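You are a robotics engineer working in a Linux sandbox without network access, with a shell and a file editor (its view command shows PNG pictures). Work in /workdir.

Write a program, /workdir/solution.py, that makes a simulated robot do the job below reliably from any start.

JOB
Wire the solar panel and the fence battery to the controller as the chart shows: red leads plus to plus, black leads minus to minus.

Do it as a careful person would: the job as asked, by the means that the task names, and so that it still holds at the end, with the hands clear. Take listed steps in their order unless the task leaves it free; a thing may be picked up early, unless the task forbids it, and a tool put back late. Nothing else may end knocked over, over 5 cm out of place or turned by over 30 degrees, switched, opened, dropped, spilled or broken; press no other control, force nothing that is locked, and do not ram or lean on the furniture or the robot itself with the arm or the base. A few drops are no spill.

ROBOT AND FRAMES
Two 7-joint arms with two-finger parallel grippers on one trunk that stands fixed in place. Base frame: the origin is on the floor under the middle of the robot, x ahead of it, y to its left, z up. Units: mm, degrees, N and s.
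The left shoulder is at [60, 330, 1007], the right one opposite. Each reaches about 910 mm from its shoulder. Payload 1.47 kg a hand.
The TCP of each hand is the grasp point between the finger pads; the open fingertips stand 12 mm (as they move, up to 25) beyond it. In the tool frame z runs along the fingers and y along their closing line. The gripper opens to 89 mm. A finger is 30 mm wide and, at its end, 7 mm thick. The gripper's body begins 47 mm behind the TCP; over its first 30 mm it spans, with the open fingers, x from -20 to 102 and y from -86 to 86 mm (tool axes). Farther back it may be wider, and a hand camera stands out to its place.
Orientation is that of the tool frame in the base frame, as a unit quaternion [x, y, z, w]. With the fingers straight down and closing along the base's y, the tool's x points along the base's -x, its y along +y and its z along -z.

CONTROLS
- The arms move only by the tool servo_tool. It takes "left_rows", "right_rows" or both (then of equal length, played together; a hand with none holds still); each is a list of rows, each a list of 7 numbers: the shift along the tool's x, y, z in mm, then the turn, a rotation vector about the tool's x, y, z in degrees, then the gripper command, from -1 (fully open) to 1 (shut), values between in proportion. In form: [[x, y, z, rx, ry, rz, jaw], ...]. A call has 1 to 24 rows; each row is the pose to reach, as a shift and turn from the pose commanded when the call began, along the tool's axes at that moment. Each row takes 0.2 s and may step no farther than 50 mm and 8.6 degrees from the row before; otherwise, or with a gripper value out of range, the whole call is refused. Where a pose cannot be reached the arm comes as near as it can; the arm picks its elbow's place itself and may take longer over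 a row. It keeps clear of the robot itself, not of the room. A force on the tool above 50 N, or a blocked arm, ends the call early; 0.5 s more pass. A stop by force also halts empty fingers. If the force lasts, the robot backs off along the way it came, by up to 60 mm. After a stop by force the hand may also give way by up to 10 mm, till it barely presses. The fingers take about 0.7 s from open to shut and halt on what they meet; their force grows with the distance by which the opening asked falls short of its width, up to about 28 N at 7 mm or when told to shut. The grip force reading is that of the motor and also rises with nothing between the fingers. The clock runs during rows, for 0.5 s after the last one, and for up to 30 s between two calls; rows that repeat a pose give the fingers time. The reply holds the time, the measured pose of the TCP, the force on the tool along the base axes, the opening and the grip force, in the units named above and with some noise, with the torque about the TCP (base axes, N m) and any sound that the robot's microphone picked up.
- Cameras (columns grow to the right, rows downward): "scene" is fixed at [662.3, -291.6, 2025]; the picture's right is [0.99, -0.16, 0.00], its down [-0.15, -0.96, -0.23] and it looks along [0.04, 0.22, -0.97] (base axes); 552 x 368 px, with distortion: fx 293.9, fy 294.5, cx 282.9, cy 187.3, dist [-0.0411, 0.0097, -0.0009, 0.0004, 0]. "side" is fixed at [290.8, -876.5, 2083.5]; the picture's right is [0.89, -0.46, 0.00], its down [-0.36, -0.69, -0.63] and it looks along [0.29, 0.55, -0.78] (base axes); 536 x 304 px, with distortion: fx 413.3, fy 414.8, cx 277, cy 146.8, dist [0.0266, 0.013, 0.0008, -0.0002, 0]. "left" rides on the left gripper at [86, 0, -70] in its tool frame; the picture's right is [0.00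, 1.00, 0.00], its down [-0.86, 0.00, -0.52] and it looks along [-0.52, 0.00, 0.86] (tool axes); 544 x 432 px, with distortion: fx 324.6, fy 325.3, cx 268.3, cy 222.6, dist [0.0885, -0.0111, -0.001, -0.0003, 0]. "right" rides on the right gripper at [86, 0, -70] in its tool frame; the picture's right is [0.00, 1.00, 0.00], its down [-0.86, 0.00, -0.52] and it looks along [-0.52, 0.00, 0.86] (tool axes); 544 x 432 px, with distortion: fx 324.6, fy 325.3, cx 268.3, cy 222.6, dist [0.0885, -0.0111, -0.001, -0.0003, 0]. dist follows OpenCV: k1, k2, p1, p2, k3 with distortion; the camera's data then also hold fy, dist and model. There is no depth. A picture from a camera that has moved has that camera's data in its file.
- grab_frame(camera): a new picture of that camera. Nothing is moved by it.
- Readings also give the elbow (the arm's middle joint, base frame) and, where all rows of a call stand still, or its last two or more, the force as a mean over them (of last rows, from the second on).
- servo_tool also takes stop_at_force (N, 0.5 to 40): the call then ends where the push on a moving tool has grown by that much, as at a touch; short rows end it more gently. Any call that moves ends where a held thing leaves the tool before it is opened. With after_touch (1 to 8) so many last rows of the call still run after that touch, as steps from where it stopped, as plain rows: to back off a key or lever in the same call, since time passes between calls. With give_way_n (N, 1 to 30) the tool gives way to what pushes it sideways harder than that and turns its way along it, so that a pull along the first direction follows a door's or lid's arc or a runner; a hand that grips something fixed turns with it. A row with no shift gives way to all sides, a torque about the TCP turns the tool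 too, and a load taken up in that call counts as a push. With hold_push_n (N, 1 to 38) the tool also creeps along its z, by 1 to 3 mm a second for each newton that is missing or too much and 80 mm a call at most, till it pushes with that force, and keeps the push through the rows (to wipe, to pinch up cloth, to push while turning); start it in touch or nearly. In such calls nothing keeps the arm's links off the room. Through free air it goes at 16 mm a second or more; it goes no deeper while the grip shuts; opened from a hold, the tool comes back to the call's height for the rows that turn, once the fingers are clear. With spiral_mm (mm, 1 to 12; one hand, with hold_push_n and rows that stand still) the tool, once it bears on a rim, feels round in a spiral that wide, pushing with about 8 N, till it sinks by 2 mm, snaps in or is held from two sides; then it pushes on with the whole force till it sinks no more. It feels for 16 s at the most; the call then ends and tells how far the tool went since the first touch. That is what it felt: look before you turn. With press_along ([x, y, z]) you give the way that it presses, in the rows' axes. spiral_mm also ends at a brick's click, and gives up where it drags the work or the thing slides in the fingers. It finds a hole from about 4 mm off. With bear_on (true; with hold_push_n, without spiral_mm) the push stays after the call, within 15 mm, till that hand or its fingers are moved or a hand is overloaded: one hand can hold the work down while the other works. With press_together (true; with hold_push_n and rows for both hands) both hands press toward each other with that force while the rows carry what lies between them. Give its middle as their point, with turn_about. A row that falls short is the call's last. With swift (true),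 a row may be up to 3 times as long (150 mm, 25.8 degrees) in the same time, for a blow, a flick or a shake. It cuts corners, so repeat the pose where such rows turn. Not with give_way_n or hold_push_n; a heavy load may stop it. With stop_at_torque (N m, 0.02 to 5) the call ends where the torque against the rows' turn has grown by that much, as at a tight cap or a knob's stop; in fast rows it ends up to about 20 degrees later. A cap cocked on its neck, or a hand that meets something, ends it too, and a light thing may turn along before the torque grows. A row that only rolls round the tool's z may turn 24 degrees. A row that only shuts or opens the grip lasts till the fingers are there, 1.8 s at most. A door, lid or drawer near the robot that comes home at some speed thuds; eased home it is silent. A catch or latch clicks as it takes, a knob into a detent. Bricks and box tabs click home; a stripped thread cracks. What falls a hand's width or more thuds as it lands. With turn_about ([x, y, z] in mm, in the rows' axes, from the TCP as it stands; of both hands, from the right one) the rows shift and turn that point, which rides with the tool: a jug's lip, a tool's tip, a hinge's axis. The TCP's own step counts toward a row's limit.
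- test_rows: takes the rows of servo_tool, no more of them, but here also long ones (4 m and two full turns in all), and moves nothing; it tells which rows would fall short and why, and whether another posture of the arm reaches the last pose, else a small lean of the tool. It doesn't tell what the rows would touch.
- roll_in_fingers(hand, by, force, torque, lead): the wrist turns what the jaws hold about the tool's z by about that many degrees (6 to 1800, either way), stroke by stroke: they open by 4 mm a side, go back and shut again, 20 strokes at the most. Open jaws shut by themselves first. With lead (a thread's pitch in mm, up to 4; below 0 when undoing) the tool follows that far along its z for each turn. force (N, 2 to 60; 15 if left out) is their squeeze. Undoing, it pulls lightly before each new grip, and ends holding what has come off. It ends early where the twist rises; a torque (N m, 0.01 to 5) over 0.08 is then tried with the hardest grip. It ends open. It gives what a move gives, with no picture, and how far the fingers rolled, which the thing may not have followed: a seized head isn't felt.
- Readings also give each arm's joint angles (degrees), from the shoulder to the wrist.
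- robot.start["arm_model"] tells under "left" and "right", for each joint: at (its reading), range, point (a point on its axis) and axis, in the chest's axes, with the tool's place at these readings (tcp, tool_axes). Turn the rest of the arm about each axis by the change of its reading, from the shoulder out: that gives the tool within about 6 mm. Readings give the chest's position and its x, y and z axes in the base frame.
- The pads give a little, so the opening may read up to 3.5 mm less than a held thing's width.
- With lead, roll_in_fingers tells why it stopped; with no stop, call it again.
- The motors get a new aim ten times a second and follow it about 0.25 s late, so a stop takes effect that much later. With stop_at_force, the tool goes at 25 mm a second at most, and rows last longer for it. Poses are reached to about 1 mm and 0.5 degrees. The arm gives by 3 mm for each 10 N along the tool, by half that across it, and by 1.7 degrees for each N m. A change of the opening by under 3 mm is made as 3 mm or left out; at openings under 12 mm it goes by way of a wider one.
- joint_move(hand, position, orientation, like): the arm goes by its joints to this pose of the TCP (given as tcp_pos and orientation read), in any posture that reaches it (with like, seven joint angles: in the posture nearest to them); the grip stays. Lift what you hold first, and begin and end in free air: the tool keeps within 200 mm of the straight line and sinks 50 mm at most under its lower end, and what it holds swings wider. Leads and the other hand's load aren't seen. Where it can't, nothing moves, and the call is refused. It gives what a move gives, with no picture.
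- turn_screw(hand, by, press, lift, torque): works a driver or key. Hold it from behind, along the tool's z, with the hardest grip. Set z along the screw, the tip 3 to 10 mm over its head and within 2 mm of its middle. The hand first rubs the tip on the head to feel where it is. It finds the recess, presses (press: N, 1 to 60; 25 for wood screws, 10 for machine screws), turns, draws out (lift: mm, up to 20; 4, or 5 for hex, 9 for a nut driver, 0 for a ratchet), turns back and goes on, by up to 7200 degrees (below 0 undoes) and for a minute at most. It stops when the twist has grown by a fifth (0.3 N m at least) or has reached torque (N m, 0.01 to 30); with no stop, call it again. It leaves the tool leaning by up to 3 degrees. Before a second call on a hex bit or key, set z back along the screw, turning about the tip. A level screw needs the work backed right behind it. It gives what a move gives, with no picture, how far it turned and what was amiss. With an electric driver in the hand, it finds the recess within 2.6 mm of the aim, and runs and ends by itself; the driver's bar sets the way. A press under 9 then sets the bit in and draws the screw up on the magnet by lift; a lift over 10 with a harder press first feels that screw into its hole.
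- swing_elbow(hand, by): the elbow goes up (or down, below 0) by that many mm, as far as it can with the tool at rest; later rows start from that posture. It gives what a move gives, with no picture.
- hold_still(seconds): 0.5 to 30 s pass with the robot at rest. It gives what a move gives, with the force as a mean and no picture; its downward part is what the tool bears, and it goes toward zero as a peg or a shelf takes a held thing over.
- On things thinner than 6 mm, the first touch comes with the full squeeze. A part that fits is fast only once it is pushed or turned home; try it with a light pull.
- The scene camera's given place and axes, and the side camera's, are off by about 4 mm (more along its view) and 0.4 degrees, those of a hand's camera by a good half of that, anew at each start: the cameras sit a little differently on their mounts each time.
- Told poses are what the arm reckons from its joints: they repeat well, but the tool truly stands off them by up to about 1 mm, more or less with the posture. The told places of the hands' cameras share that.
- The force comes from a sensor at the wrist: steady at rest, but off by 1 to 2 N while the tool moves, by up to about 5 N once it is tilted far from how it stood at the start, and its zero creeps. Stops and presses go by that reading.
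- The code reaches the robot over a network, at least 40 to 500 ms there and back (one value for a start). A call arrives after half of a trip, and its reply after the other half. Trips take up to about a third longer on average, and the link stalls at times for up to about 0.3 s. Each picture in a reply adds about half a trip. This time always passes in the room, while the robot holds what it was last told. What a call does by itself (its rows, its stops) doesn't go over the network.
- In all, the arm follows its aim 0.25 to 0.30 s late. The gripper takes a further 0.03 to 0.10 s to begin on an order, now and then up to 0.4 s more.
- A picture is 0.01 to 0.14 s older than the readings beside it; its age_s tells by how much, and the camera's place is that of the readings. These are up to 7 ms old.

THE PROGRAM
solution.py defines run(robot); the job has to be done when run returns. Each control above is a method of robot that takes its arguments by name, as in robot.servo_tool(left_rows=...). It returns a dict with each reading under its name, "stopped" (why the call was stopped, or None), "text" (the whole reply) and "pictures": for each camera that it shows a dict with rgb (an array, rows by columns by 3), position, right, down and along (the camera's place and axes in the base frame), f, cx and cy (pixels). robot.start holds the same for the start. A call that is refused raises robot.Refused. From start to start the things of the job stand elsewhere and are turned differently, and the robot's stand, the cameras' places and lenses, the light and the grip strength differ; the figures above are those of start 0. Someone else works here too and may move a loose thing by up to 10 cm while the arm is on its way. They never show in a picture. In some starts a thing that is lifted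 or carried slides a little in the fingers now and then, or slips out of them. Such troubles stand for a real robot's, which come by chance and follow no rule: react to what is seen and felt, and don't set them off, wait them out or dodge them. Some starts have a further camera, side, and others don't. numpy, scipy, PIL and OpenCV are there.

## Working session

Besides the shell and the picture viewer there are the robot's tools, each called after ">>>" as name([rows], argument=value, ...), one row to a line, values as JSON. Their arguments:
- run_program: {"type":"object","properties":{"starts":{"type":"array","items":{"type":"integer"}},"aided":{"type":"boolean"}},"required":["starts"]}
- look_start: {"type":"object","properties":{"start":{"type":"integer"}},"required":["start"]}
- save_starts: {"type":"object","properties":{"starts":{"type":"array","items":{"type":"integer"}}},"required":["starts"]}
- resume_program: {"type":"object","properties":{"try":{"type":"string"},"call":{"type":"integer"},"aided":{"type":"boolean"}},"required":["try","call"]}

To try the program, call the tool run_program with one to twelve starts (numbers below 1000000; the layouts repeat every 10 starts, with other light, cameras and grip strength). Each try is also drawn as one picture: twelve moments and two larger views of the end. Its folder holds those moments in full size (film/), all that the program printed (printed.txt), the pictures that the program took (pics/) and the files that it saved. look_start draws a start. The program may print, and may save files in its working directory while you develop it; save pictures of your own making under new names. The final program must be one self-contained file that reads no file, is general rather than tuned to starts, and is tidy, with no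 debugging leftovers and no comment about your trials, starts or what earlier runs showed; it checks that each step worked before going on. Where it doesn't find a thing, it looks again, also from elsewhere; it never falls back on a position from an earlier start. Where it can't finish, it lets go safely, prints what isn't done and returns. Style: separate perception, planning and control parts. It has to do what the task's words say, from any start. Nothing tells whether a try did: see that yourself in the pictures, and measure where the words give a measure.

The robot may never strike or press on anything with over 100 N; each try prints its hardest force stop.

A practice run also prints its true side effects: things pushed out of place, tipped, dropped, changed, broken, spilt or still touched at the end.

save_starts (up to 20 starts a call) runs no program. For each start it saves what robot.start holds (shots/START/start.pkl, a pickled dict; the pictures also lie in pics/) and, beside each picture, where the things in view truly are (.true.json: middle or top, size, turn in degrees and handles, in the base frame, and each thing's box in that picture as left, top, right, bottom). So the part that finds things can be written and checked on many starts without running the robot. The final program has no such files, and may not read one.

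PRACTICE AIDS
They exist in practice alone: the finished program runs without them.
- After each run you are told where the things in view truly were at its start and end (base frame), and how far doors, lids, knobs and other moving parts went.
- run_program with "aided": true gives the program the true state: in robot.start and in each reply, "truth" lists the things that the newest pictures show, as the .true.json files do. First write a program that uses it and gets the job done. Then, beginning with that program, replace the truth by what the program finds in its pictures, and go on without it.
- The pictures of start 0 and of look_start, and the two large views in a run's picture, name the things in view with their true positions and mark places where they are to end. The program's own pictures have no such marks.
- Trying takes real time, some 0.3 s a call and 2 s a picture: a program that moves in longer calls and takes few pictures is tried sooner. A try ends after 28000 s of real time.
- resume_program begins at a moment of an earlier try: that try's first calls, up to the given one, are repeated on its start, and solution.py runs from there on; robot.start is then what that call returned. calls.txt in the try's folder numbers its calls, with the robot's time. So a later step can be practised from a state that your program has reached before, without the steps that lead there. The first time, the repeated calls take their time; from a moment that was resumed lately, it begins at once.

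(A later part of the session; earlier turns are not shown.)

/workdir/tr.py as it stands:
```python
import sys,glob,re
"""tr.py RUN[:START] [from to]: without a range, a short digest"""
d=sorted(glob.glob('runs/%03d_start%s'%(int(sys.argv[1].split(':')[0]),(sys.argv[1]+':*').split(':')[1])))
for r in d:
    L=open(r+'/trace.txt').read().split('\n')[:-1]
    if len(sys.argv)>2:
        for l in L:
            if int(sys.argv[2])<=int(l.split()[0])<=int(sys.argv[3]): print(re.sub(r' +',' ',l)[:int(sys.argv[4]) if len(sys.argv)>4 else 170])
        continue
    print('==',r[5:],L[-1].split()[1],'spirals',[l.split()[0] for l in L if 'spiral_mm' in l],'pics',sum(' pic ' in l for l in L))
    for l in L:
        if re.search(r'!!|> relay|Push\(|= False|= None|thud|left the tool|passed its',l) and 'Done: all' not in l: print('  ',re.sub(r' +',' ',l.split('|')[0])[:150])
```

```bash
cd /workdir && wc -l src/*.py && python tr.py 23:3 14 80 250
```

```text
  214 src/a_parts.py
  223 src/b_perception.py
  211 src/c_leads.py
  328 src/d_planning.py
  208 src/e_control.py
  335 src/f_job.py
 1519 total
 14 25s pic 6 survey H([ 450. -451. 1051.] -10 20) q [-118 64 129 132 -57 81 37]
 14 25s mount_error = [[ 3.8 0.8 -5.5], .] 
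 14 25s find_devices = {panel:panel([705.1 243.9 774. ] 0.2), controller:controller([702.8 39.6 777.4] 0.2), battery:battery([ 667.9 -166.8 777.1] -31.0)} 
 14 25s find_devices = {panel:panel([700.5 242.7 780.4] -0.2), controller:controller([701. 40.1 780.4] 0.5), battery:battery([ 666.2 -164.8 780.4] -30.8)} 
 14 25s find_devices = {battery:battery([ 665. -164.4 780.4] -31.4), controller:controller([700.3 39.4 780.4] -0.0)} 
 17 32s elbow by -107 left -6 q [ -29 60 90 123 -113 107 121] [ 565.5 -104.4 928.8]
 18 32s pic 7 find_battery H([ 566. -104. 929.] -31 58) q [ -29 60 90 123 -113 107 121]
 18 32s tracked_battery = battery([ 665.2 -165. 780.4] -31.8) | r[715, 558, 747]/-20 r[697, 507, 747]/-20 b[641, 361, 747]/2 b[643, 307, 747]/2 r[853, -237, 747]/16 r[868, -289, 747]/17 b[673, -395, 747]/-10 b[664, -448, 747]/-10 BAT[705, -190, 793]/
 18 32s battery_pushes = [Push(0 0.45 40)] 
 20 35s elbow by 39 left 10 q [ -70 64 110 138 -105 82 92] [ 559.8 -226.1 972.8]
 22 38s elbow by 81 left 2 q [-99 60 115 133 -75 61 46] [ 553.9 -350.1 1015.6]
 23 38s pic 8 find_leads H([ 554. -350. 1016.] 0 33) q [-99 60 115 133 -75 61 46]
 25 41s pic 9 find_leads H([ 693. -350. 1017.] 0 33) q [-71 56 95 105 -76 59 40]
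 25 41s find_leads = {red:L(P([ 853.6 -237.7 749.4] 16 s1.13) P([ 868.4 -289.1 749.4] 15 s1.10) s1.98), black:L(P([ 675. -392.5 749.4] -13 s0.79) P([ 665. -444.7 749.4] -10 s0.74) s1.49)} | r[715, 558, 747]/-20 r[697, 507, 747]/-20 b[641, 361, 747]/2
 25 41s > relay red L(P([ 853.6 -237.7 749.4] 16 s1.13) P([ 868.4 -289.1 749.4] 15 s1.10) s1.98)
 25 41s laying_place = [ 917.1 -385.9 742.4] 
 25 41s > laying_poses [ 917.1 -385.9 742.4] Handle([ 690. -308. 745.] hang 226 cord) G(H([ 693. -320. 772.] 104 48) 26) -1
 25 41s > take G(H([ 693. -320. 772.] 104 48) 26) 742.5
 27 46s elbow by 71 left 6 q [-74 58 86 107 -54 40 -8] [ 693.4 -341.5 976.1]
 29 49s elbow by 66 left -4 q [-65 61 76 93 -20 52 -66] [ 693.3 -330.3 933.5]
 32 59s . [ 692.7 -319.5 768.2] f [-0.2 0.1 0.5] w 25.6 stopped in row 13 (right hand): the force on the tool change
 33 60s . [ 692.7 -319.9 768.8] f [ 0. -0.1 0. ] w 25.6 
 34 61s . [ 692.7 -319.9 769.2] f [-0.6 -1.1 -0.1] w 3.2 
 34 61s take = -2.6 
 35 63s . [ 692.4 -313.2 795. ] f [ 0.5 0. -1.4] w 3.2 stopped in row 3 (right hand): the force on the tool changed
 35 63s !! Setback at the controller's battery plus socket: the hand met something
 35 63s > recover
 37 66s . [ 691.8 -313.7 774.3] f [-0.1 -0.2 -0.2] w 26.4 
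 38 67s > check_sockets -1
 42 77s elbow by -89 left -6 q [ -63 60 108 136 -102 84 98] [ 548.1 -181.1 970.9]
 44 80s elbow by -46 left -7 q [ -27 60 90 122 -112 108 122] [ 564.8 -104.6 928.1]
 45 80s pic 10 find_battery H([ 565. -105. 928.] -32 58) q [ -27 60 90 122 -112 108 122]
 45 80s tracked_battery = battery([ 665.2 -164.6 780.4] -31.8) | r[715, 558, 747]/-20 r[697, 507, 747]/-20 b[641, 361, 747]/2 b[643, 307, 747]/2 r[850, -237, 747]/11 r[866, -291, 747]/23 b[673, -395, 747]/-10 b[664, -448, 747]/-10 BAT[705, -190, 793]
 45 80s battery_pushes = [Push(0 0.45 40)] 
 47 83s elbow by 41 left -3 q [ -71 61 109 138 -103 80 94] [ 559.6 -225.7 971.5]
 49 86s elbow by 70 left 4 q [-98 61 115 133 -76 62 46] [ 554.7 -349.9 1016.9]
 50 86s pic 11 find_leads H([ 555. -350. 1017.] 0 33) q [-98 61 115 133 -76 62 46]
 52 91s pic 12 find_leads H([ 693. -351. 1017.] 0 33) q [-71 57 95 105 -77 60 40]
 52 91s find_leads = {red:L(P([ 866.2 -291.7 749.4] 22 s1.11) P([ 849.6 -238.7 749.4] 10 s1.09) s1.98), black:L(P([ 674.2 -392.9 749.4] -12 s0.79) P([ 664.4 -445.1 749.4] -10 s0.76) s1.49)} | r[715, 558, 747]/-20 r[697, 507, 747]/-20 b[641, 361, 747]
 52 91s > relay red L(P([ 866.2 -291.7 749.4] 22 s1.11) P([ 849.6 -238.7 749.4] 10 s1.09) s1.98)
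 52 91s laying_place = [ 917.1 -385.5 742.4] 
 52 91s > laying_poses [ 917.1 -385.5 742.4] Handle([ 695. -320. 745.] hang 226 cord) G(H([ 698. -326. 773.] 111 35) 26) -1
 52 91s > take G(H([ 698. -326. 773.] 111 35) 26) 742.5
 54 96s elbow by 70 left 6 q [-71 58 86 103 -52 47 -12] [ 694.4 -342.4 976. ]
 56 99s elbow by 44 left -1 q [-59 61 76 85 -28 62 -65] [ 696. -332.8 933.9]
 59 108s . [ 697.8 -326. 769.5] f [-0.4 -0.3 1. ] w 25.6 stopped in row 13 (right hand): the force on the tool change
 60 109s . [ 697.9 -325.5 770.5] f [ 0.2 -0.1 -0.2] w 25.6 
 61 111s . [ 698.4 -325.6 770.4] f [-0.2 -1.7 0.2] w 3.5 
 61 111s take = -2.6 
 62 113s . [ 697.3 -317.7 795.2] f [ 0.2 0.7 -1.5] w 3.5 stopped in row 3 (right hand): the force on the tool changed
 62 113s !! Setback at the controller's battery plus socket: the hand met something
 62 113s > recover
 64 116s . [ 696.8 -318.2 774.1] f [-0.1 0. 0. ] w 25.6 
 65 117s > check_sockets -1
 69 126s elbow by -89 left -5 q [ -63 60 108 136 -102 84 98] [ 547.6 -181.5 970.1]
 71 128s elbow by -45 left -7 q [ -27 60 90 122 -112 108 122] [ 564.8 -102.6 928.6]
 72 128s pic 13 find_battery H([ 565. -103. 929.] -32 58) q [ -27 60 90 122 -112 108 122]
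 72 128s tracked_battery = battery([ 665.2 -164.8 780.4] -31.8) | r[715, 558, 747]/-20 r[697, 507, 747]/-20 b[641, 361, 747]/2 b[643, 307, 747]/2 r[848, -237, 747]/11 r[869, -290, 747]/22 b[673, -395, 747]/-10 b[664, -448, 747]/-10 BAT[705, -190, 793
 72 128s battery_pushes = [Push(0 0.45 40)] 
 74 131s elbow by 41 left -4 q [ -71 61 109 138 -104 80 93] [ 559.2 -226.2 972.9]
 76 134s elbow by 69 left 4 q [-98 61 115 132 -75 62 47] [ 554.7 -348.9 1016.8]
 77 134s pic 14 find_leads H([ 555. -349. 1017.] -0 33) q [-98 61 115 132 -75 62 47]
 79 138s pic 15 find_leads H([ 694. -349. 1016.] 0 33) q [-70 56 95 104 -77 60 41]
 79 138s find_leads = {red:L(P([ 849.6 -238.7 749.4] 11 s1.10) P([ 869. -291.7 749.4] 22 s1.09) s1.98), black:L(P([ 673.4 -392.9 749.4] -14 s0.79) P([ 664.4 -445.3 749.4] -10 s0.72) s1.49)} | r[715, 558, 747]/-20 r[697, 507, 747]/-20 b[641, 361, 747]
 79 138s > relay red L(P([ 849.6 -238.7 749.4] 11 s1.10) P([ 869. -291.7 749.4] 22 s1.09) s1.98)
 79 138s laying_place = [ 917.1 -385.7 742.4] 
 79 138s > laying_poses [ 917.1 -385.7 742.4] Handle([ 693. -313. 745.] hang 226 cord) G(H([ 694. -319. 773.] 105 35) 26) -1
 79 138s > take G(H([ 694. -319. 773.] 105 35) 26) 742.5
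```

```bash
cd /workdir && cat src/a_parts.py src/d_planning.py
```

```text
"""Wire the solar panel and the fence battery to the charge controller.

The parts, in order: dimensions and geometry, perception (pictures to poses),
planning (poses to grasps, pushes and paths), control (arm motions) and the job.
Lengths are in mm, angles in degrees, forces in N, all in the robot's base frame.
"""
import itertools
from dataclasses import dataclass

import cv2
import numpy as np
from scipy.spatial.transform import Rotation

# ============================================================================
# Dimensions and geometry
# ============================================================================

UP = np.array([0.0, 0.0, 1.0])
LEFT, RIGHT = 1, -1

SOCKET_HEIGHT = 38.0        # of every socket's axis over the bench
SOCKET_PITCH = 45.0         # plus (red disc, on the left) to minus (black disc)
CONTROLLER_PAIR = 52.5      # from the controller's middle to that of either socket pair
BATTERY_SIZE = (98.0, 151.0, 106.0)
PLUG_WIDTH = 14.0
PLUG_NOSE = 13.0            # from a plug's middle to the front of its body
PLUG_TIP = 27.0             # ... to the tip of its pin, and back to the end of its boot
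CORD_WIDTH = 4.5
CORD_LENGTH = 345.0
CORD_STEP = 7.5             # between the points that describe a cord

CAMERA_PLACE = np.array([86.0, 0.0, -70.0])     # in the tool frame
CAMERA_TILT = 31.0                              # tool tilt at which the camera looks straight down
FULL_OPENING = 89.0


def direction(heading):
    """The level unit vector of a heading, or of each in an array."""
    angle = np.radians(heading)
    return np.stack([np.cos(angle), np.sin(angle), np.zeros_like(angle)], axis=-1)


def heading_of(vector):
    return np.degrees(np.arctan2(vector[..., 1], vector[..., 0]))


def wrapped(angle):
    return (angle + 180.0) % 360.0 - 180.0


def level_frame(heading):
    return np.column_stack([direction(heading), direction(heading + 90.0), UP])


def level_distance(a, b):
    return np.linalg.norm((np.asarray(a) - b)[..., :2], axis=-1)


def at_height(point, height):
    return np.array([point[0], point[1], height])


def grid_points(xs, ys, z=0.0):
    return np.array([(x, y, z) for x in xs for y in ys], float)


def tool_frame(heading, tilt):
    """The tool's axes with its camera side toward a heading and the fingers tilted that way from straight down."""
    ahead, angle = direction(heading), np.radians(tilt)
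    x, z = ahead * np.cos(angle) + UP * np.sin(angle), ahead * np.sin(angle) - UP * np.cos(angle)
    return np.column_stack([x, np.cross(z, x), z])


def make_boxes(*extents):
    """Boxes from (x0, x1, y0, y1, z0, z1), each as its middle and three half axes."""
    spans = np.array(extents, float).reshape(-1, 3, 2)
    halves = np.abs(spans[..., 1] - spans[..., 0]) / 2
    return np.concatenate([spans.mean(axis=2)[:, None], halves[:, None] * np.eye(3)], axis=1)


def placed(boxes, origin, frame):
    moved = boxes @ frame.T
    moved[:, 0] += origin
    return moved


def corners(boxes):
    signs = np.array(list(itertools.product((-1, 1), repeat=3)))
    return boxes[:, :1] + signs @ boxes[:, 1:]


def box_gaps(first, second):
    """For each of the first boxes its least gap to the second ones, by separating axes; below 0 they overlap."""
    a, b = np.broadcast_arrays(first[:, None], second[None])
    crossed = np.cross(a[:, :, 1:, None], b[:, :, None, 1:]).reshape(*a.shape[:2], 9, 3)
    axes = np.concatenate([a[:, :, 1:], b[:, :, 1:], crossed], axis=2)
    axes /= np.linalg.norm(axes, axis=-1, keepdims=True) + 1e-9
    along = np.abs(np.concatenate([a[:, :, :1] - b[:, :, :1], a[:, :, 1:], b[:, :, 1:]], axis=2)
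                   @ axes.swapaxes(2, 3))
    return (along[:, :, 0] - along[:, :, 1:].sum(axis=2)).max(axis=-1).min(axis=1)


def point_gaps(points, boxes):
    """The distance of each point (rows) from each box (columns)."""
    halves = np.linalg.norm(boxes[:, 1:], axis=-1)
    local = np.einsum('nbj,bij->nbi', points[:, None] - boxes[:, 0], boxes[:, 1:]) / halves
    return np.linalg.norm(np.maximum(np.abs(local) - halves, 0), axis=-1)


def fingertip_reach(opening):
    """How far the fingertips stand beyond the TCP."""
    return 25.0 - 12.5 * (max(opening - 31.0, 0.0) / 58.0) ** 2


def hand_boxes(opening):
    """The hand's shape in the tool frame; the four finger boxes come first."""
    inner, tip = opening / 2, fingertip_reach(opening)
    fingers, links = [], []
    for side in (1, -1):
        fingers += [(-15, 15, side * inner, side * (inner + 7), tip - 10, tip),
                    (-16, 16, side * inner, side * (inner + 15), tip - 45, tip - 10)]
    for spread, low, high in ((31, -20, -28), (42, -28, -36), (52, -36, -65)):
        half = min(inner + spread, 86)
        links.append((-16, 16, -half, half, high, low))
    return make_boxes(*fingers, *links, (-30, 30, -52, 52, -80, -47), (-60, 40, -52, 52, -250, -80),
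                      (65, 104, -18, 18, -95, -47))


DEVICE_SHAPES = {   # x into the socket face, y to the left of its middle, z from the bench
    'controller': make_boxes((0, 90, -111, 111, 0, 90), (25, 65, -130, 130, 0, 8)),
    'panel': make_boxes((0, 60, -56, 56, 0, 90), (10, 50, -75, 75, 0, 8), (50, 115, -78, 78, 0, 90),
                        (115, 180, -78, 78, 0, 150), (180, 250, -78, 78, 0, 215)),
    'battery': make_boxes((0, BATTERY_SIZE[0], -BATTERY_SIZE[1] / 2, BATTERY_SIZE[1] / 2, 0, BATTERY_SIZE[2])),
}
PLUG_SHAPE = make_boxes((-15, PLUG_NOSE, -7, 7, -7, 7), (-PLUG_TIP, PLUG_TIP, -4, 4, -4, 4))


@dataclass
class HandPose:
    """A place of the TCP, with the heading and tilt of tool_frame."""
    tcp: np.ndarray
    heading: float
    tilt: float

    @property
    def frame(self):
        return tool_frame(self.heading, self.tilt)

    def shifted(self, shift):
        return HandPose(self.tcp + shift, self.heading, self.tilt)

    def at_height(self, height):
        return HandPose(at_height(self.tcp, height), self.heading, self.tilt)


@dataclass
class Plug:
    """A plug's middle, and the heading in which its pin points."""
    middle: np.ndarray
    heading: float
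    score: float = 0.0

    @property
    def boot(self):
        return self.middle - PLUG_TIP * direction(self.heading)

    @property
    def boxes(self):
        return placed(PLUG_SHAPE, self.middle, level_frame(self.heading))


@dataclass
class Lead:
    """A lead's loose plugs, its cord as a row of points from the first one, and the seated plug it ends in, if any."""
    plugs: list
    cord: np.ndarray
    score: float = 0.0
    anchor: Plug = None

    @property
    def points(self):
        tips = [plug.middle + k * direction(plug.heading) for plug in self.plugs for k in (-12, 8, 24)]
        return np.vstack([self.cord, *tips])


@dataclass
class Socket:
    """The mouth of a socket, and the heading in which a plug goes in."""
    mouth: np.ndarray
    heading: float
    colour: str

    @property
    def seated_plug(self):
        return Plug(self.mouth - PLUG_NOSE * direction(self.heading), self.heading)


@dataclass
class Device:
    """A box with sockets: the middle of its socket face at their height, and the heading into it."""
    kind: str
    face: np.ndarray
    heading: float

    @property
    def boxes(self):
        return placed(DEVICE_SHAPES[self.kind], self.face - SOCKET_HEIGHT * UP, level_frame(self.heading))

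    def socket(self, colour, pair=0):
        """The plus (red) or minus (black) socket; on the controller, of its LEFT or RIGHT pair."""
        offset = pair * CONTROLLER_PAIR + (0.5 if colour == 'red' else -0.5) * SOCKET_PITCH
        return Socket(self.face + offset * direction(self.heading + 90.0), self.heading, colour)



# ============================================================================
# Planning
# ============================================================================

SHOULDER = np.array([60.0, 330.0, 1007.0])
HAND_LENGTH = 247.0         # from the wrist to the TCP
ELBOW_OUT = 62.0            # with the elbow swung out this far, the wrist stays bent in all working poses
TRAVEL_HEIGHT = 150.0       # of the TCP over the bench: the fingertips pass over the battery
CARRY_HEIGHT = 75.0         # ... with a plug whose lead is seated at its other end
TOW_HEIGHT = 265.0          # ... with a plug whose lead trails
STAND_OFF = 28.0            # from the pin's tip to the socket while the camera checks both
LONGEST_HANG = 230.0        # what hangs farther than this from the hand trails on the bench
LAID = 0.85                 # the share of its hanging length over which a lead is laid down
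WORK_STRIP = 165.0          # the depth of bench in front of the controller that the plans count on


@dataclass
class Grasp:
    """Where the hand takes a plug or a cord, and its opening on the way there."""
    pose: HandPose
    opening: float


@dataclass
class Handle:
    """A place on a cord, or a plug, by which a lead can be moved."""
    point: np.ndarray
    heading: float          # of the cord or the plug
    pointing: float         # toward the lead's loose tips
    hang: float             # how far the hand lifts it
    slack: float            # the length of cord from here to the lead's far end
    plug: Plug = None


@dataclass
class Clutter:
    """What a grasp on a lead has to miss: boxes that stand firm, loose plugs, and points along the other lead."""
    obstacles: np.ndarray
    plugs: list
    cords: np.ndarray

    def without(self, plug):
        return Clutter(self.obstacles, [other for other in self.plugs if other is not plug], self.cords)


def azimuth(point, side):
    return float(heading_of(point - SHOULDER * (1, side, 1)))


def in_reach(pose, side):
    """Whether the arm gets to a pose with some stretch and wrist roll to spare."""
    along = pose.frame[:, 2]
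    to_shoulder = SHOULDER * (1, side, 1) - (pose.tcp - HAND_LENGTH * along)
    axial = to_shoulder @ along
    radial = np.linalg.norm(to_shoulder - axial * along) - 76
    return np.hypot(axial, radial) <= 628 and -145 <= side * (pose.heading - azimuth(pose.tcp, side)) <= 120


def elbow_correction(elbow, pose, side):
    """How far the elbow has to rise to stand at ELBOW_OUT from the top of its circle."""
    shoulder = SHOULDER * (1, side, 1)
    axis = pose.tcp - HAND_LENGTH * pose.frame[:, 2] - shoulder
    axis /= np.linalg.norm(axis)
    radial = elbow - shoulder - ((elbow - shoulder) @ axis) * axis
    return float(np.linalg.norm(radial) * np.cos(np.radians(ELBOW_OUT)) * np.hypot(*axis[:2]) - radial[2])


def waypoints(poses, step, turn):
    """The poses after the first, with others between them so that no step is longer or turns more than given."""
    way = []
    for start, end in zip(poses, poses[1:]):
        shift, heading, tilt = end.tcp - start.tcp, end.heading - start.heading, end.tilt - start.tilt
        count = int(np.ceil(max(np.linalg.norm(shift) / step, np.hypot(heading, tilt) / turn)))
        way += [HandPose(start.tcp + k * shift, start.heading + k * heading, start.tilt + k * tilt)
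                for k in np.linspace(0, 1, count + 1)[1:]]
    return way


def clearance(poses, shape, obstacles):
    """The least gap between the obstacles and a shape, given in the tool frame, at any of the poses."""
    return box_gaps(np.vstack([placed(shape, pose.tcp, pose.frame) for pose in poses]), obstacles).min()


def reachable(pose, side):
    """The pose itself if it is in reach; else one that is tilted, or tilted and lowered, until it is."""
    options = (HandPose(pose.tcp - drop * UP, pose.heading, pose.tilt + lean)
               for drop in np.arange(0.0, 201.0, 20.0) for lean in (0, 15, -15, 30, -30, 45))
    return next((option for option in options if option.tilt < 60 and in_reach(option, side)), pose)


def route(poses, side, shape, obstacles, lowest):
    """A way from the first pose to the last over those between, raised until it is clear of the obstacles."""
    for height in lowest + np.arange(0.0, 250.0, 25.0):
        raised = [pose if pose.tcp[2] >= height else reachable(pose.at_height(height), side) for pose in poses]
        if clearance([raised[0], *waypoints(raised, 20, 15)], shape, obstacles) > 10:
            break
    return [*raised, poses[-1]]


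# ---- Views -----------------------------------------------------------------

def camera_pose(position, heading, tilt):
    return HandPose(np.asarray(position, float) - tool_frame(heading, tilt) @ CAMERA_PLACE, heading, tilt)


def view_pose(target, side, obstacles, headings, tilts, distances):
    """The first of these poses that is in reach and clear and has the camera aimed at a target; else None."""
    for distance, tilt, heading in itertools.product(distances, tilts, headings):
        position = target - distance * tool_frame(heading, tilt - CAMERA_TILT)[:, 2]
        pose = camera_pose(position, heading, tilt)
        in_sight = point_gaps(np.linspace(target, position, 30)[3:], obstacles).min() > 5
        if in_sight and in_reach(pose, side) and clearance([pose], hand_boxes(FULL_OPENING), obstacles) > 12:
            return pose
    return None


# ---- Grasps ----------------------------------------------------------------

def pad_pose(corner, heading, tilt):
    """The pose that puts the shut pads' lowest corner, the one away from the camera, at a point."""
    return HandPose(corner - tool_frame(heading, tilt) @ (-15, 0, fingertip_reach(0)), heading, tilt)


def grip_pose(plug, tilt):
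    """The pose that holds a plug by its sides, with the fingers ending short of its nose."""
    behind = 30 * np.cos(np.radians(tilt)) - 7
    return pad_pose(plug.middle - behind * direction(plug.heading) - 5.5 * UP, plug.heading, tilt)


def held_shape(tilt):
    """The shape of a hand with a plug in it, in the tool frame."""
    pose = grip_pose(Plug(np.zeros(3), 0.0), tilt)
    return np.vstack([hand_boxes(PLUG_WIDTH), placed(PLUG_SHAPE, -pose.tcp @ pose.frame, pose.frame.T)])


def grasp_fits(grasp, side, clutter):
    """Whether a grasp is in reach, with the hand clear of the obstacles and nothing else at or between the fingers."""
    shape, tip = hand_boxes(grasp.opening), fingertip_reach(0)
    jaws = make_boxes((-15, 15, -grasp.opening / 2, grasp.opening / 2, tip - 45, tip))
    return (in_reach(grasp.pose, side) and clearance([grasp.pose], shape, clutter.obstacles) > 6
            and np.all(point_gaps(clutter.cords, placed(jaws, grasp.pose.tcp, grasp.pose.frame)) > CORD_WIDTH)
            and all(clearance([grasp.pose], np.vstack([shape[:4], jaws]), plug.boxes) > 1 for plug in clutter.plugs))


def plug_grasp(plug, side, clutter):
    """A grasp in which a lying plug can be put into a socket, or None."""
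    grasps = (Grasp(grip_pose(plug, tilt), opening) for opening in (36, 24) for tilt in (20, 30, 42, 10))
    return next((grasp for grasp in grasps if grasp_fits(grasp, side, clutter)), None)


def handles(lead):
    """The places by which a lead can be moved, the best first: its middle, or just behind its one loose plug."""
    cord, last, free = lead.cord, len(lead.cord) - 1, lead.anchor is None
    ends = (cord[0] + cord[-1]) / 2 if free else cord[0]
    ranked = []
    for k in range(3, last - 2):
        hang = min(CORD_STEP * (max(k, last - k) if free else k) + 2 * PLUG_TIP, LONGEST_HANG)
        ranked.append((abs(k - (last // 2 if free else 5)), Handle(
            cord[k], heading_of(cord[k + 1] - cord[k - 1]), heading_of(ends - cord[k]),
            hang if free or k <= last // 4 else 30.0, CORD_STEP * (last - k))))
    for plug in lead.plugs:
        ranked.append((last if free else 5, Handle(plug.middle, plug.heading, plug.heading,
                                                   LONGEST_HANG if free else 20.0, CORD_LENGTH, plug)))
    return [handle for _, handle in sorted(ranked, key=lambda pair: pair[0])]


def handle_grasp(handle, side, clutter, bench):
    """Any grasp on a handle, or None. A plug may be taken askew, since it is only to be laid down elsewhere."""
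    skews, length = ((0, 25, -25), 0) if handle.plug is None else ((0, 20, -20, 40, -40, 60, -60), 2 * PLUG_TIP)
    headings = sorted(wrapped(handle.heading + np.array([0.0, 180.0])), key=abs)
    for skew, tilt, heading in itertools.product(skews, (20, 5, 35, 48), headings):
        corner = at_height(handle.point - 4 * direction(heading + skew), bench + 1.5)
        grasp = Grasp(pad_pose(corner, heading + skew, tilt), 26 + 0.8 * length * abs(np.sin(np.radians(skew))))
        if grasp_fits(grasp, side, clutter.without(handle.plug)):
            return grasp
    return None


# ---- Carrying leads --------------------------------------------------------

def socket_view_pose(socket):
    """The pose from which the camera sees both the held plug and the socket before it."""
    middle = socket.mouth - (STAND_OFF + PLUG_TIP) * direction(socket.heading) + 12 * UP
    return grip_pose(Plug(middle, socket.heading), 42)


def tow_poses(start, socket, side, device, bench):
    """The poses that take a lead's first plug round a device to a socket.

    They run high, so that the other plug trails closely and is left in the open, not drawn against the device.
    """
    goal = socket_view_pose(socket)
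    outline_points = corners(device.boxes).reshape(-1, 3)
    front, outer = outline_points[:, 0].min(), (side * outline_points[:, 1]).max()
    lane, inner = min(goal.tcp[0] + 10, front - 45), side * socket.mouth[1] + 215
    wide = max(side * start.tcp[1] - 30, outer + 70, inner + 130)
    aside = [HandPose(np.array([start.tcp[0], side * wide, 0]), start.heading, start.tilt)]
    high = [HandPose(np.array([lane, side * y, bench + TOW_HEIGHT]), -side * 35.0, start.tilt) for y in (wide, inner)]
    behind = start.tcp[0] > front and side * start.tcp[1] < outer + 30
    return [start, *(reachable(pose, side) for pose in aside * bool(behind) + high), goal]


def laying_place(home, handle, anchor, clutter, bench_front):
    """A clear place near home for the tips of a lead that hangs from a handle and will lie toward the robot."""
    tips = home + grid_points(np.arange(-60.0, 301.0, 15.0), np.arange(-300.0, 301.0, 15.0))
    strips = np.vstack([make_boxes((x - LAID * handle.hang, x, y - 35, y + 35, z, z + 60)) for x, y, z in tips])
    cost = 0.05 * level_distance(tips, home) + 3 * np.maximum(50 - box_gaps(strips, clutter.obstacles), 0)
    cost += 20 * np.maximum(bench_front - (tips[:, 0] - LAID * handle.hang), 0)
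    cost += 1.5 * np.maximum(25 - point_gaps(clutter.cords, strips).min(axis=0, initial=25), 0)
    if anchor is not None:
        cost += 5 * np.maximum(np.linalg.norm(tips + handle.hang * UP - anchor.boot, axis=1) - handle.slack + 30, 0)
    return tips[cost.argmin()]


def laying_poses(tip, handle, grasp, side):
    """The poses that set a hanging lead down tips first, pointing ahead, and lay it toward the robot."""
    heading = float(np.clip(wrapped(grasp.pose.heading - handle.pointing), -95, 95))
    return [reachable(pad_pose(tip + np.array([-back, 0, up]) * handle.hang + 8 * UP, heading, grasp.pose.tilt), side)
            for back, up in ((0, 1), (0.15, 0.85), (0.55, 0.55), (LAID, 0))]


# ---- Pushing the battery ---------------------------------------------------

PUSH_LENGTHS = np.arange(0.0, 221.0, 10.0)
PUSH_ARCS = list(itertools.product((0.0, 90.0, -90.0, 180.0), (0.0, 0.15, -0.15, 0.3, -0.3, 0.45, -0.45)))


def battery_state(battery):
    """The battery's middle and heading as (x, y, z, heading)."""
    return np.array([*(battery.face + BATTERY_SIZE[0] / 2 * direction(battery.heading)), battery.heading])


def battery_at(state):
    return Device('battery', state[:3] - BATTERY_SIZE[0] / 2 * direction(state[3]), state[3])


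def battery_boxes(states):
    return np.vstack([battery_at(state).boxes for state in states])


def pushed(states, turn, bend, length):
    """The states after pushes; each has a heading from the battery's own and a bend in degrees for each mm."""
    swing = bend * length
    chord = (length * np.sinc(swing / 360))[..., None] * direction(states[..., 3] + turn + swing / 2)
    return np.concatenate([states[..., :3] + chord, (states[..., 3] + swing)[..., None]], axis=-1)


def misplacement(states, controller, margin=0.0):
    """How far each state is from standing in line with the controller, clear of its sockets and in a cord's reach."""
    depth, width, _ = BATTERY_SIZE
    local = np.vstack([grid_points((-depth / 2, depth / 2), (-width / 2, width / 2)), (-depth / 2, 0, 0)])
    points = (spread(states, local) - controller.face) @ level_frame(controller.heading)
    face = points[:, 4]
    excesses = (-45 - points[:, :4, 0].min(axis=1), face[:, 0] - 60, points[:, :4, 1].max(axis=1) + 115,
                np.hypot(face[:, 0], face[:, 1] + CONTROLLER_PAIR) - 240,
                np.abs(wrapped(states[:, 3] - controller.heading)) - 28)
    return sum(np.maximum(excess + margin, 0) for excess in excesses)


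@dataclass
class Push:
    """A push on the battery with both fingertips of the right hand (see pushed)."""
    start: np.ndarray
    turn: float
    bend: float
    length: float

    @property
    def states(self):
        return pushed(self.start, self.turn, self.bend, PUSH_LENGTHS[PUSH_LENGTHS <= self.length])

    @property
    def on_end(self):
        return abs(self.turn) == 90

    @property
    def opening(self):
        return 50.0 if self.on_end else 80.0

    def hand_pose(self, state, short=0.0):
        """The hand's pose for a state: low on a broad side, which tips more easily, and higher on an end."""
        to_side, rise, tilt = (BATTERY_SIZE[1] / 2, 28, 15) if self.on_end else (BATTERY_SIZE[0] / 2, 2, 28)
        heading = wrapped(self.start[3] + self.turn) + state[3] - self.start[3]
        touch = state[:3] - (to_side + short) * direction(heading) + rise * UP
        return HandPose(touch - tool_frame(heading, tilt) @ (15, 0, fingertip_reach(self.opening)), heading, tilt)

    def free_length(self, fixed, bench_front):
        """How far it goes with the hand in reach, the battery on the bench and neither meeting a fixed thing."""
        states, shape = self.states, hand_boxes(self.opening)
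        gaps = box_gaps(battery_boxes(states), fixed)
        for k, state in enumerate(states):
            pose = self.hand_pose(state, 0 if k else 12)
            if (gaps[k] < min(5, gaps[0] - 0.5) or state[0] < min(bench_front + 55, self.start[0])
                    or not in_reach(pose, RIGHT) or clearance([pose], shape, fixed) < 6):
                return PUSH_LENGTHS[max(k - 1, 0)]
        return self.length


def battery_pushes(battery, controller, fixed, bench_front):
    """One or two pushes that best bring the battery in line with the controller; none if it is, or none helps."""
    start = battery_state(battery)
    if misplacement(start[None], controller)[0] == 0:
        return []

    def free_length(state, arc):
        return Push(state, *arc, PUSH_LENGTHS[-1]).free_length(fixed, bench_front)

    firsts = np.array([(*arc, length) for arc in PUSH_ARCS
                       for length in np.arange(10.0, free_length(start, arc) + 1, 10.0)]).reshape(-1, 3)
    seconds = np.array([(*arc, length) for arc in PUSH_ARCS for length in PUSH_LENGTHS])
    halfway = pushed(start, *firsts.T)
    ends = pushed(halfway[:, None], *seconds.T)
    costs = misplacement(ends.reshape(-1, 4), controller, 12).reshape(ends.shape[:2])
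    costs += 0.03 * (firsts[:, 2:] + seconds[:, 2]) + 6 * (seconds[:, 2] > 0)
    limit, free = misplacement(start[None], controller, 12)[0], {}
    for i, j in zip(*np.unravel_index(np.argsort(costs, axis=None), costs.shape)):
        if costs[i, j] >= limit:
            break
        arc, length = tuple(seconds[j, :2]), seconds[j, 2]
        if length == 0:
            return [Push(start, *firsts[i])]
        if (i, arc) not in free:
            free[i, arc] = free_length(halfway[i], arc)
        if length <= free[i, arc]:
            return [Push(start, *firsts[i]), Push(halfway[i], *arc, length)]
    return []
```

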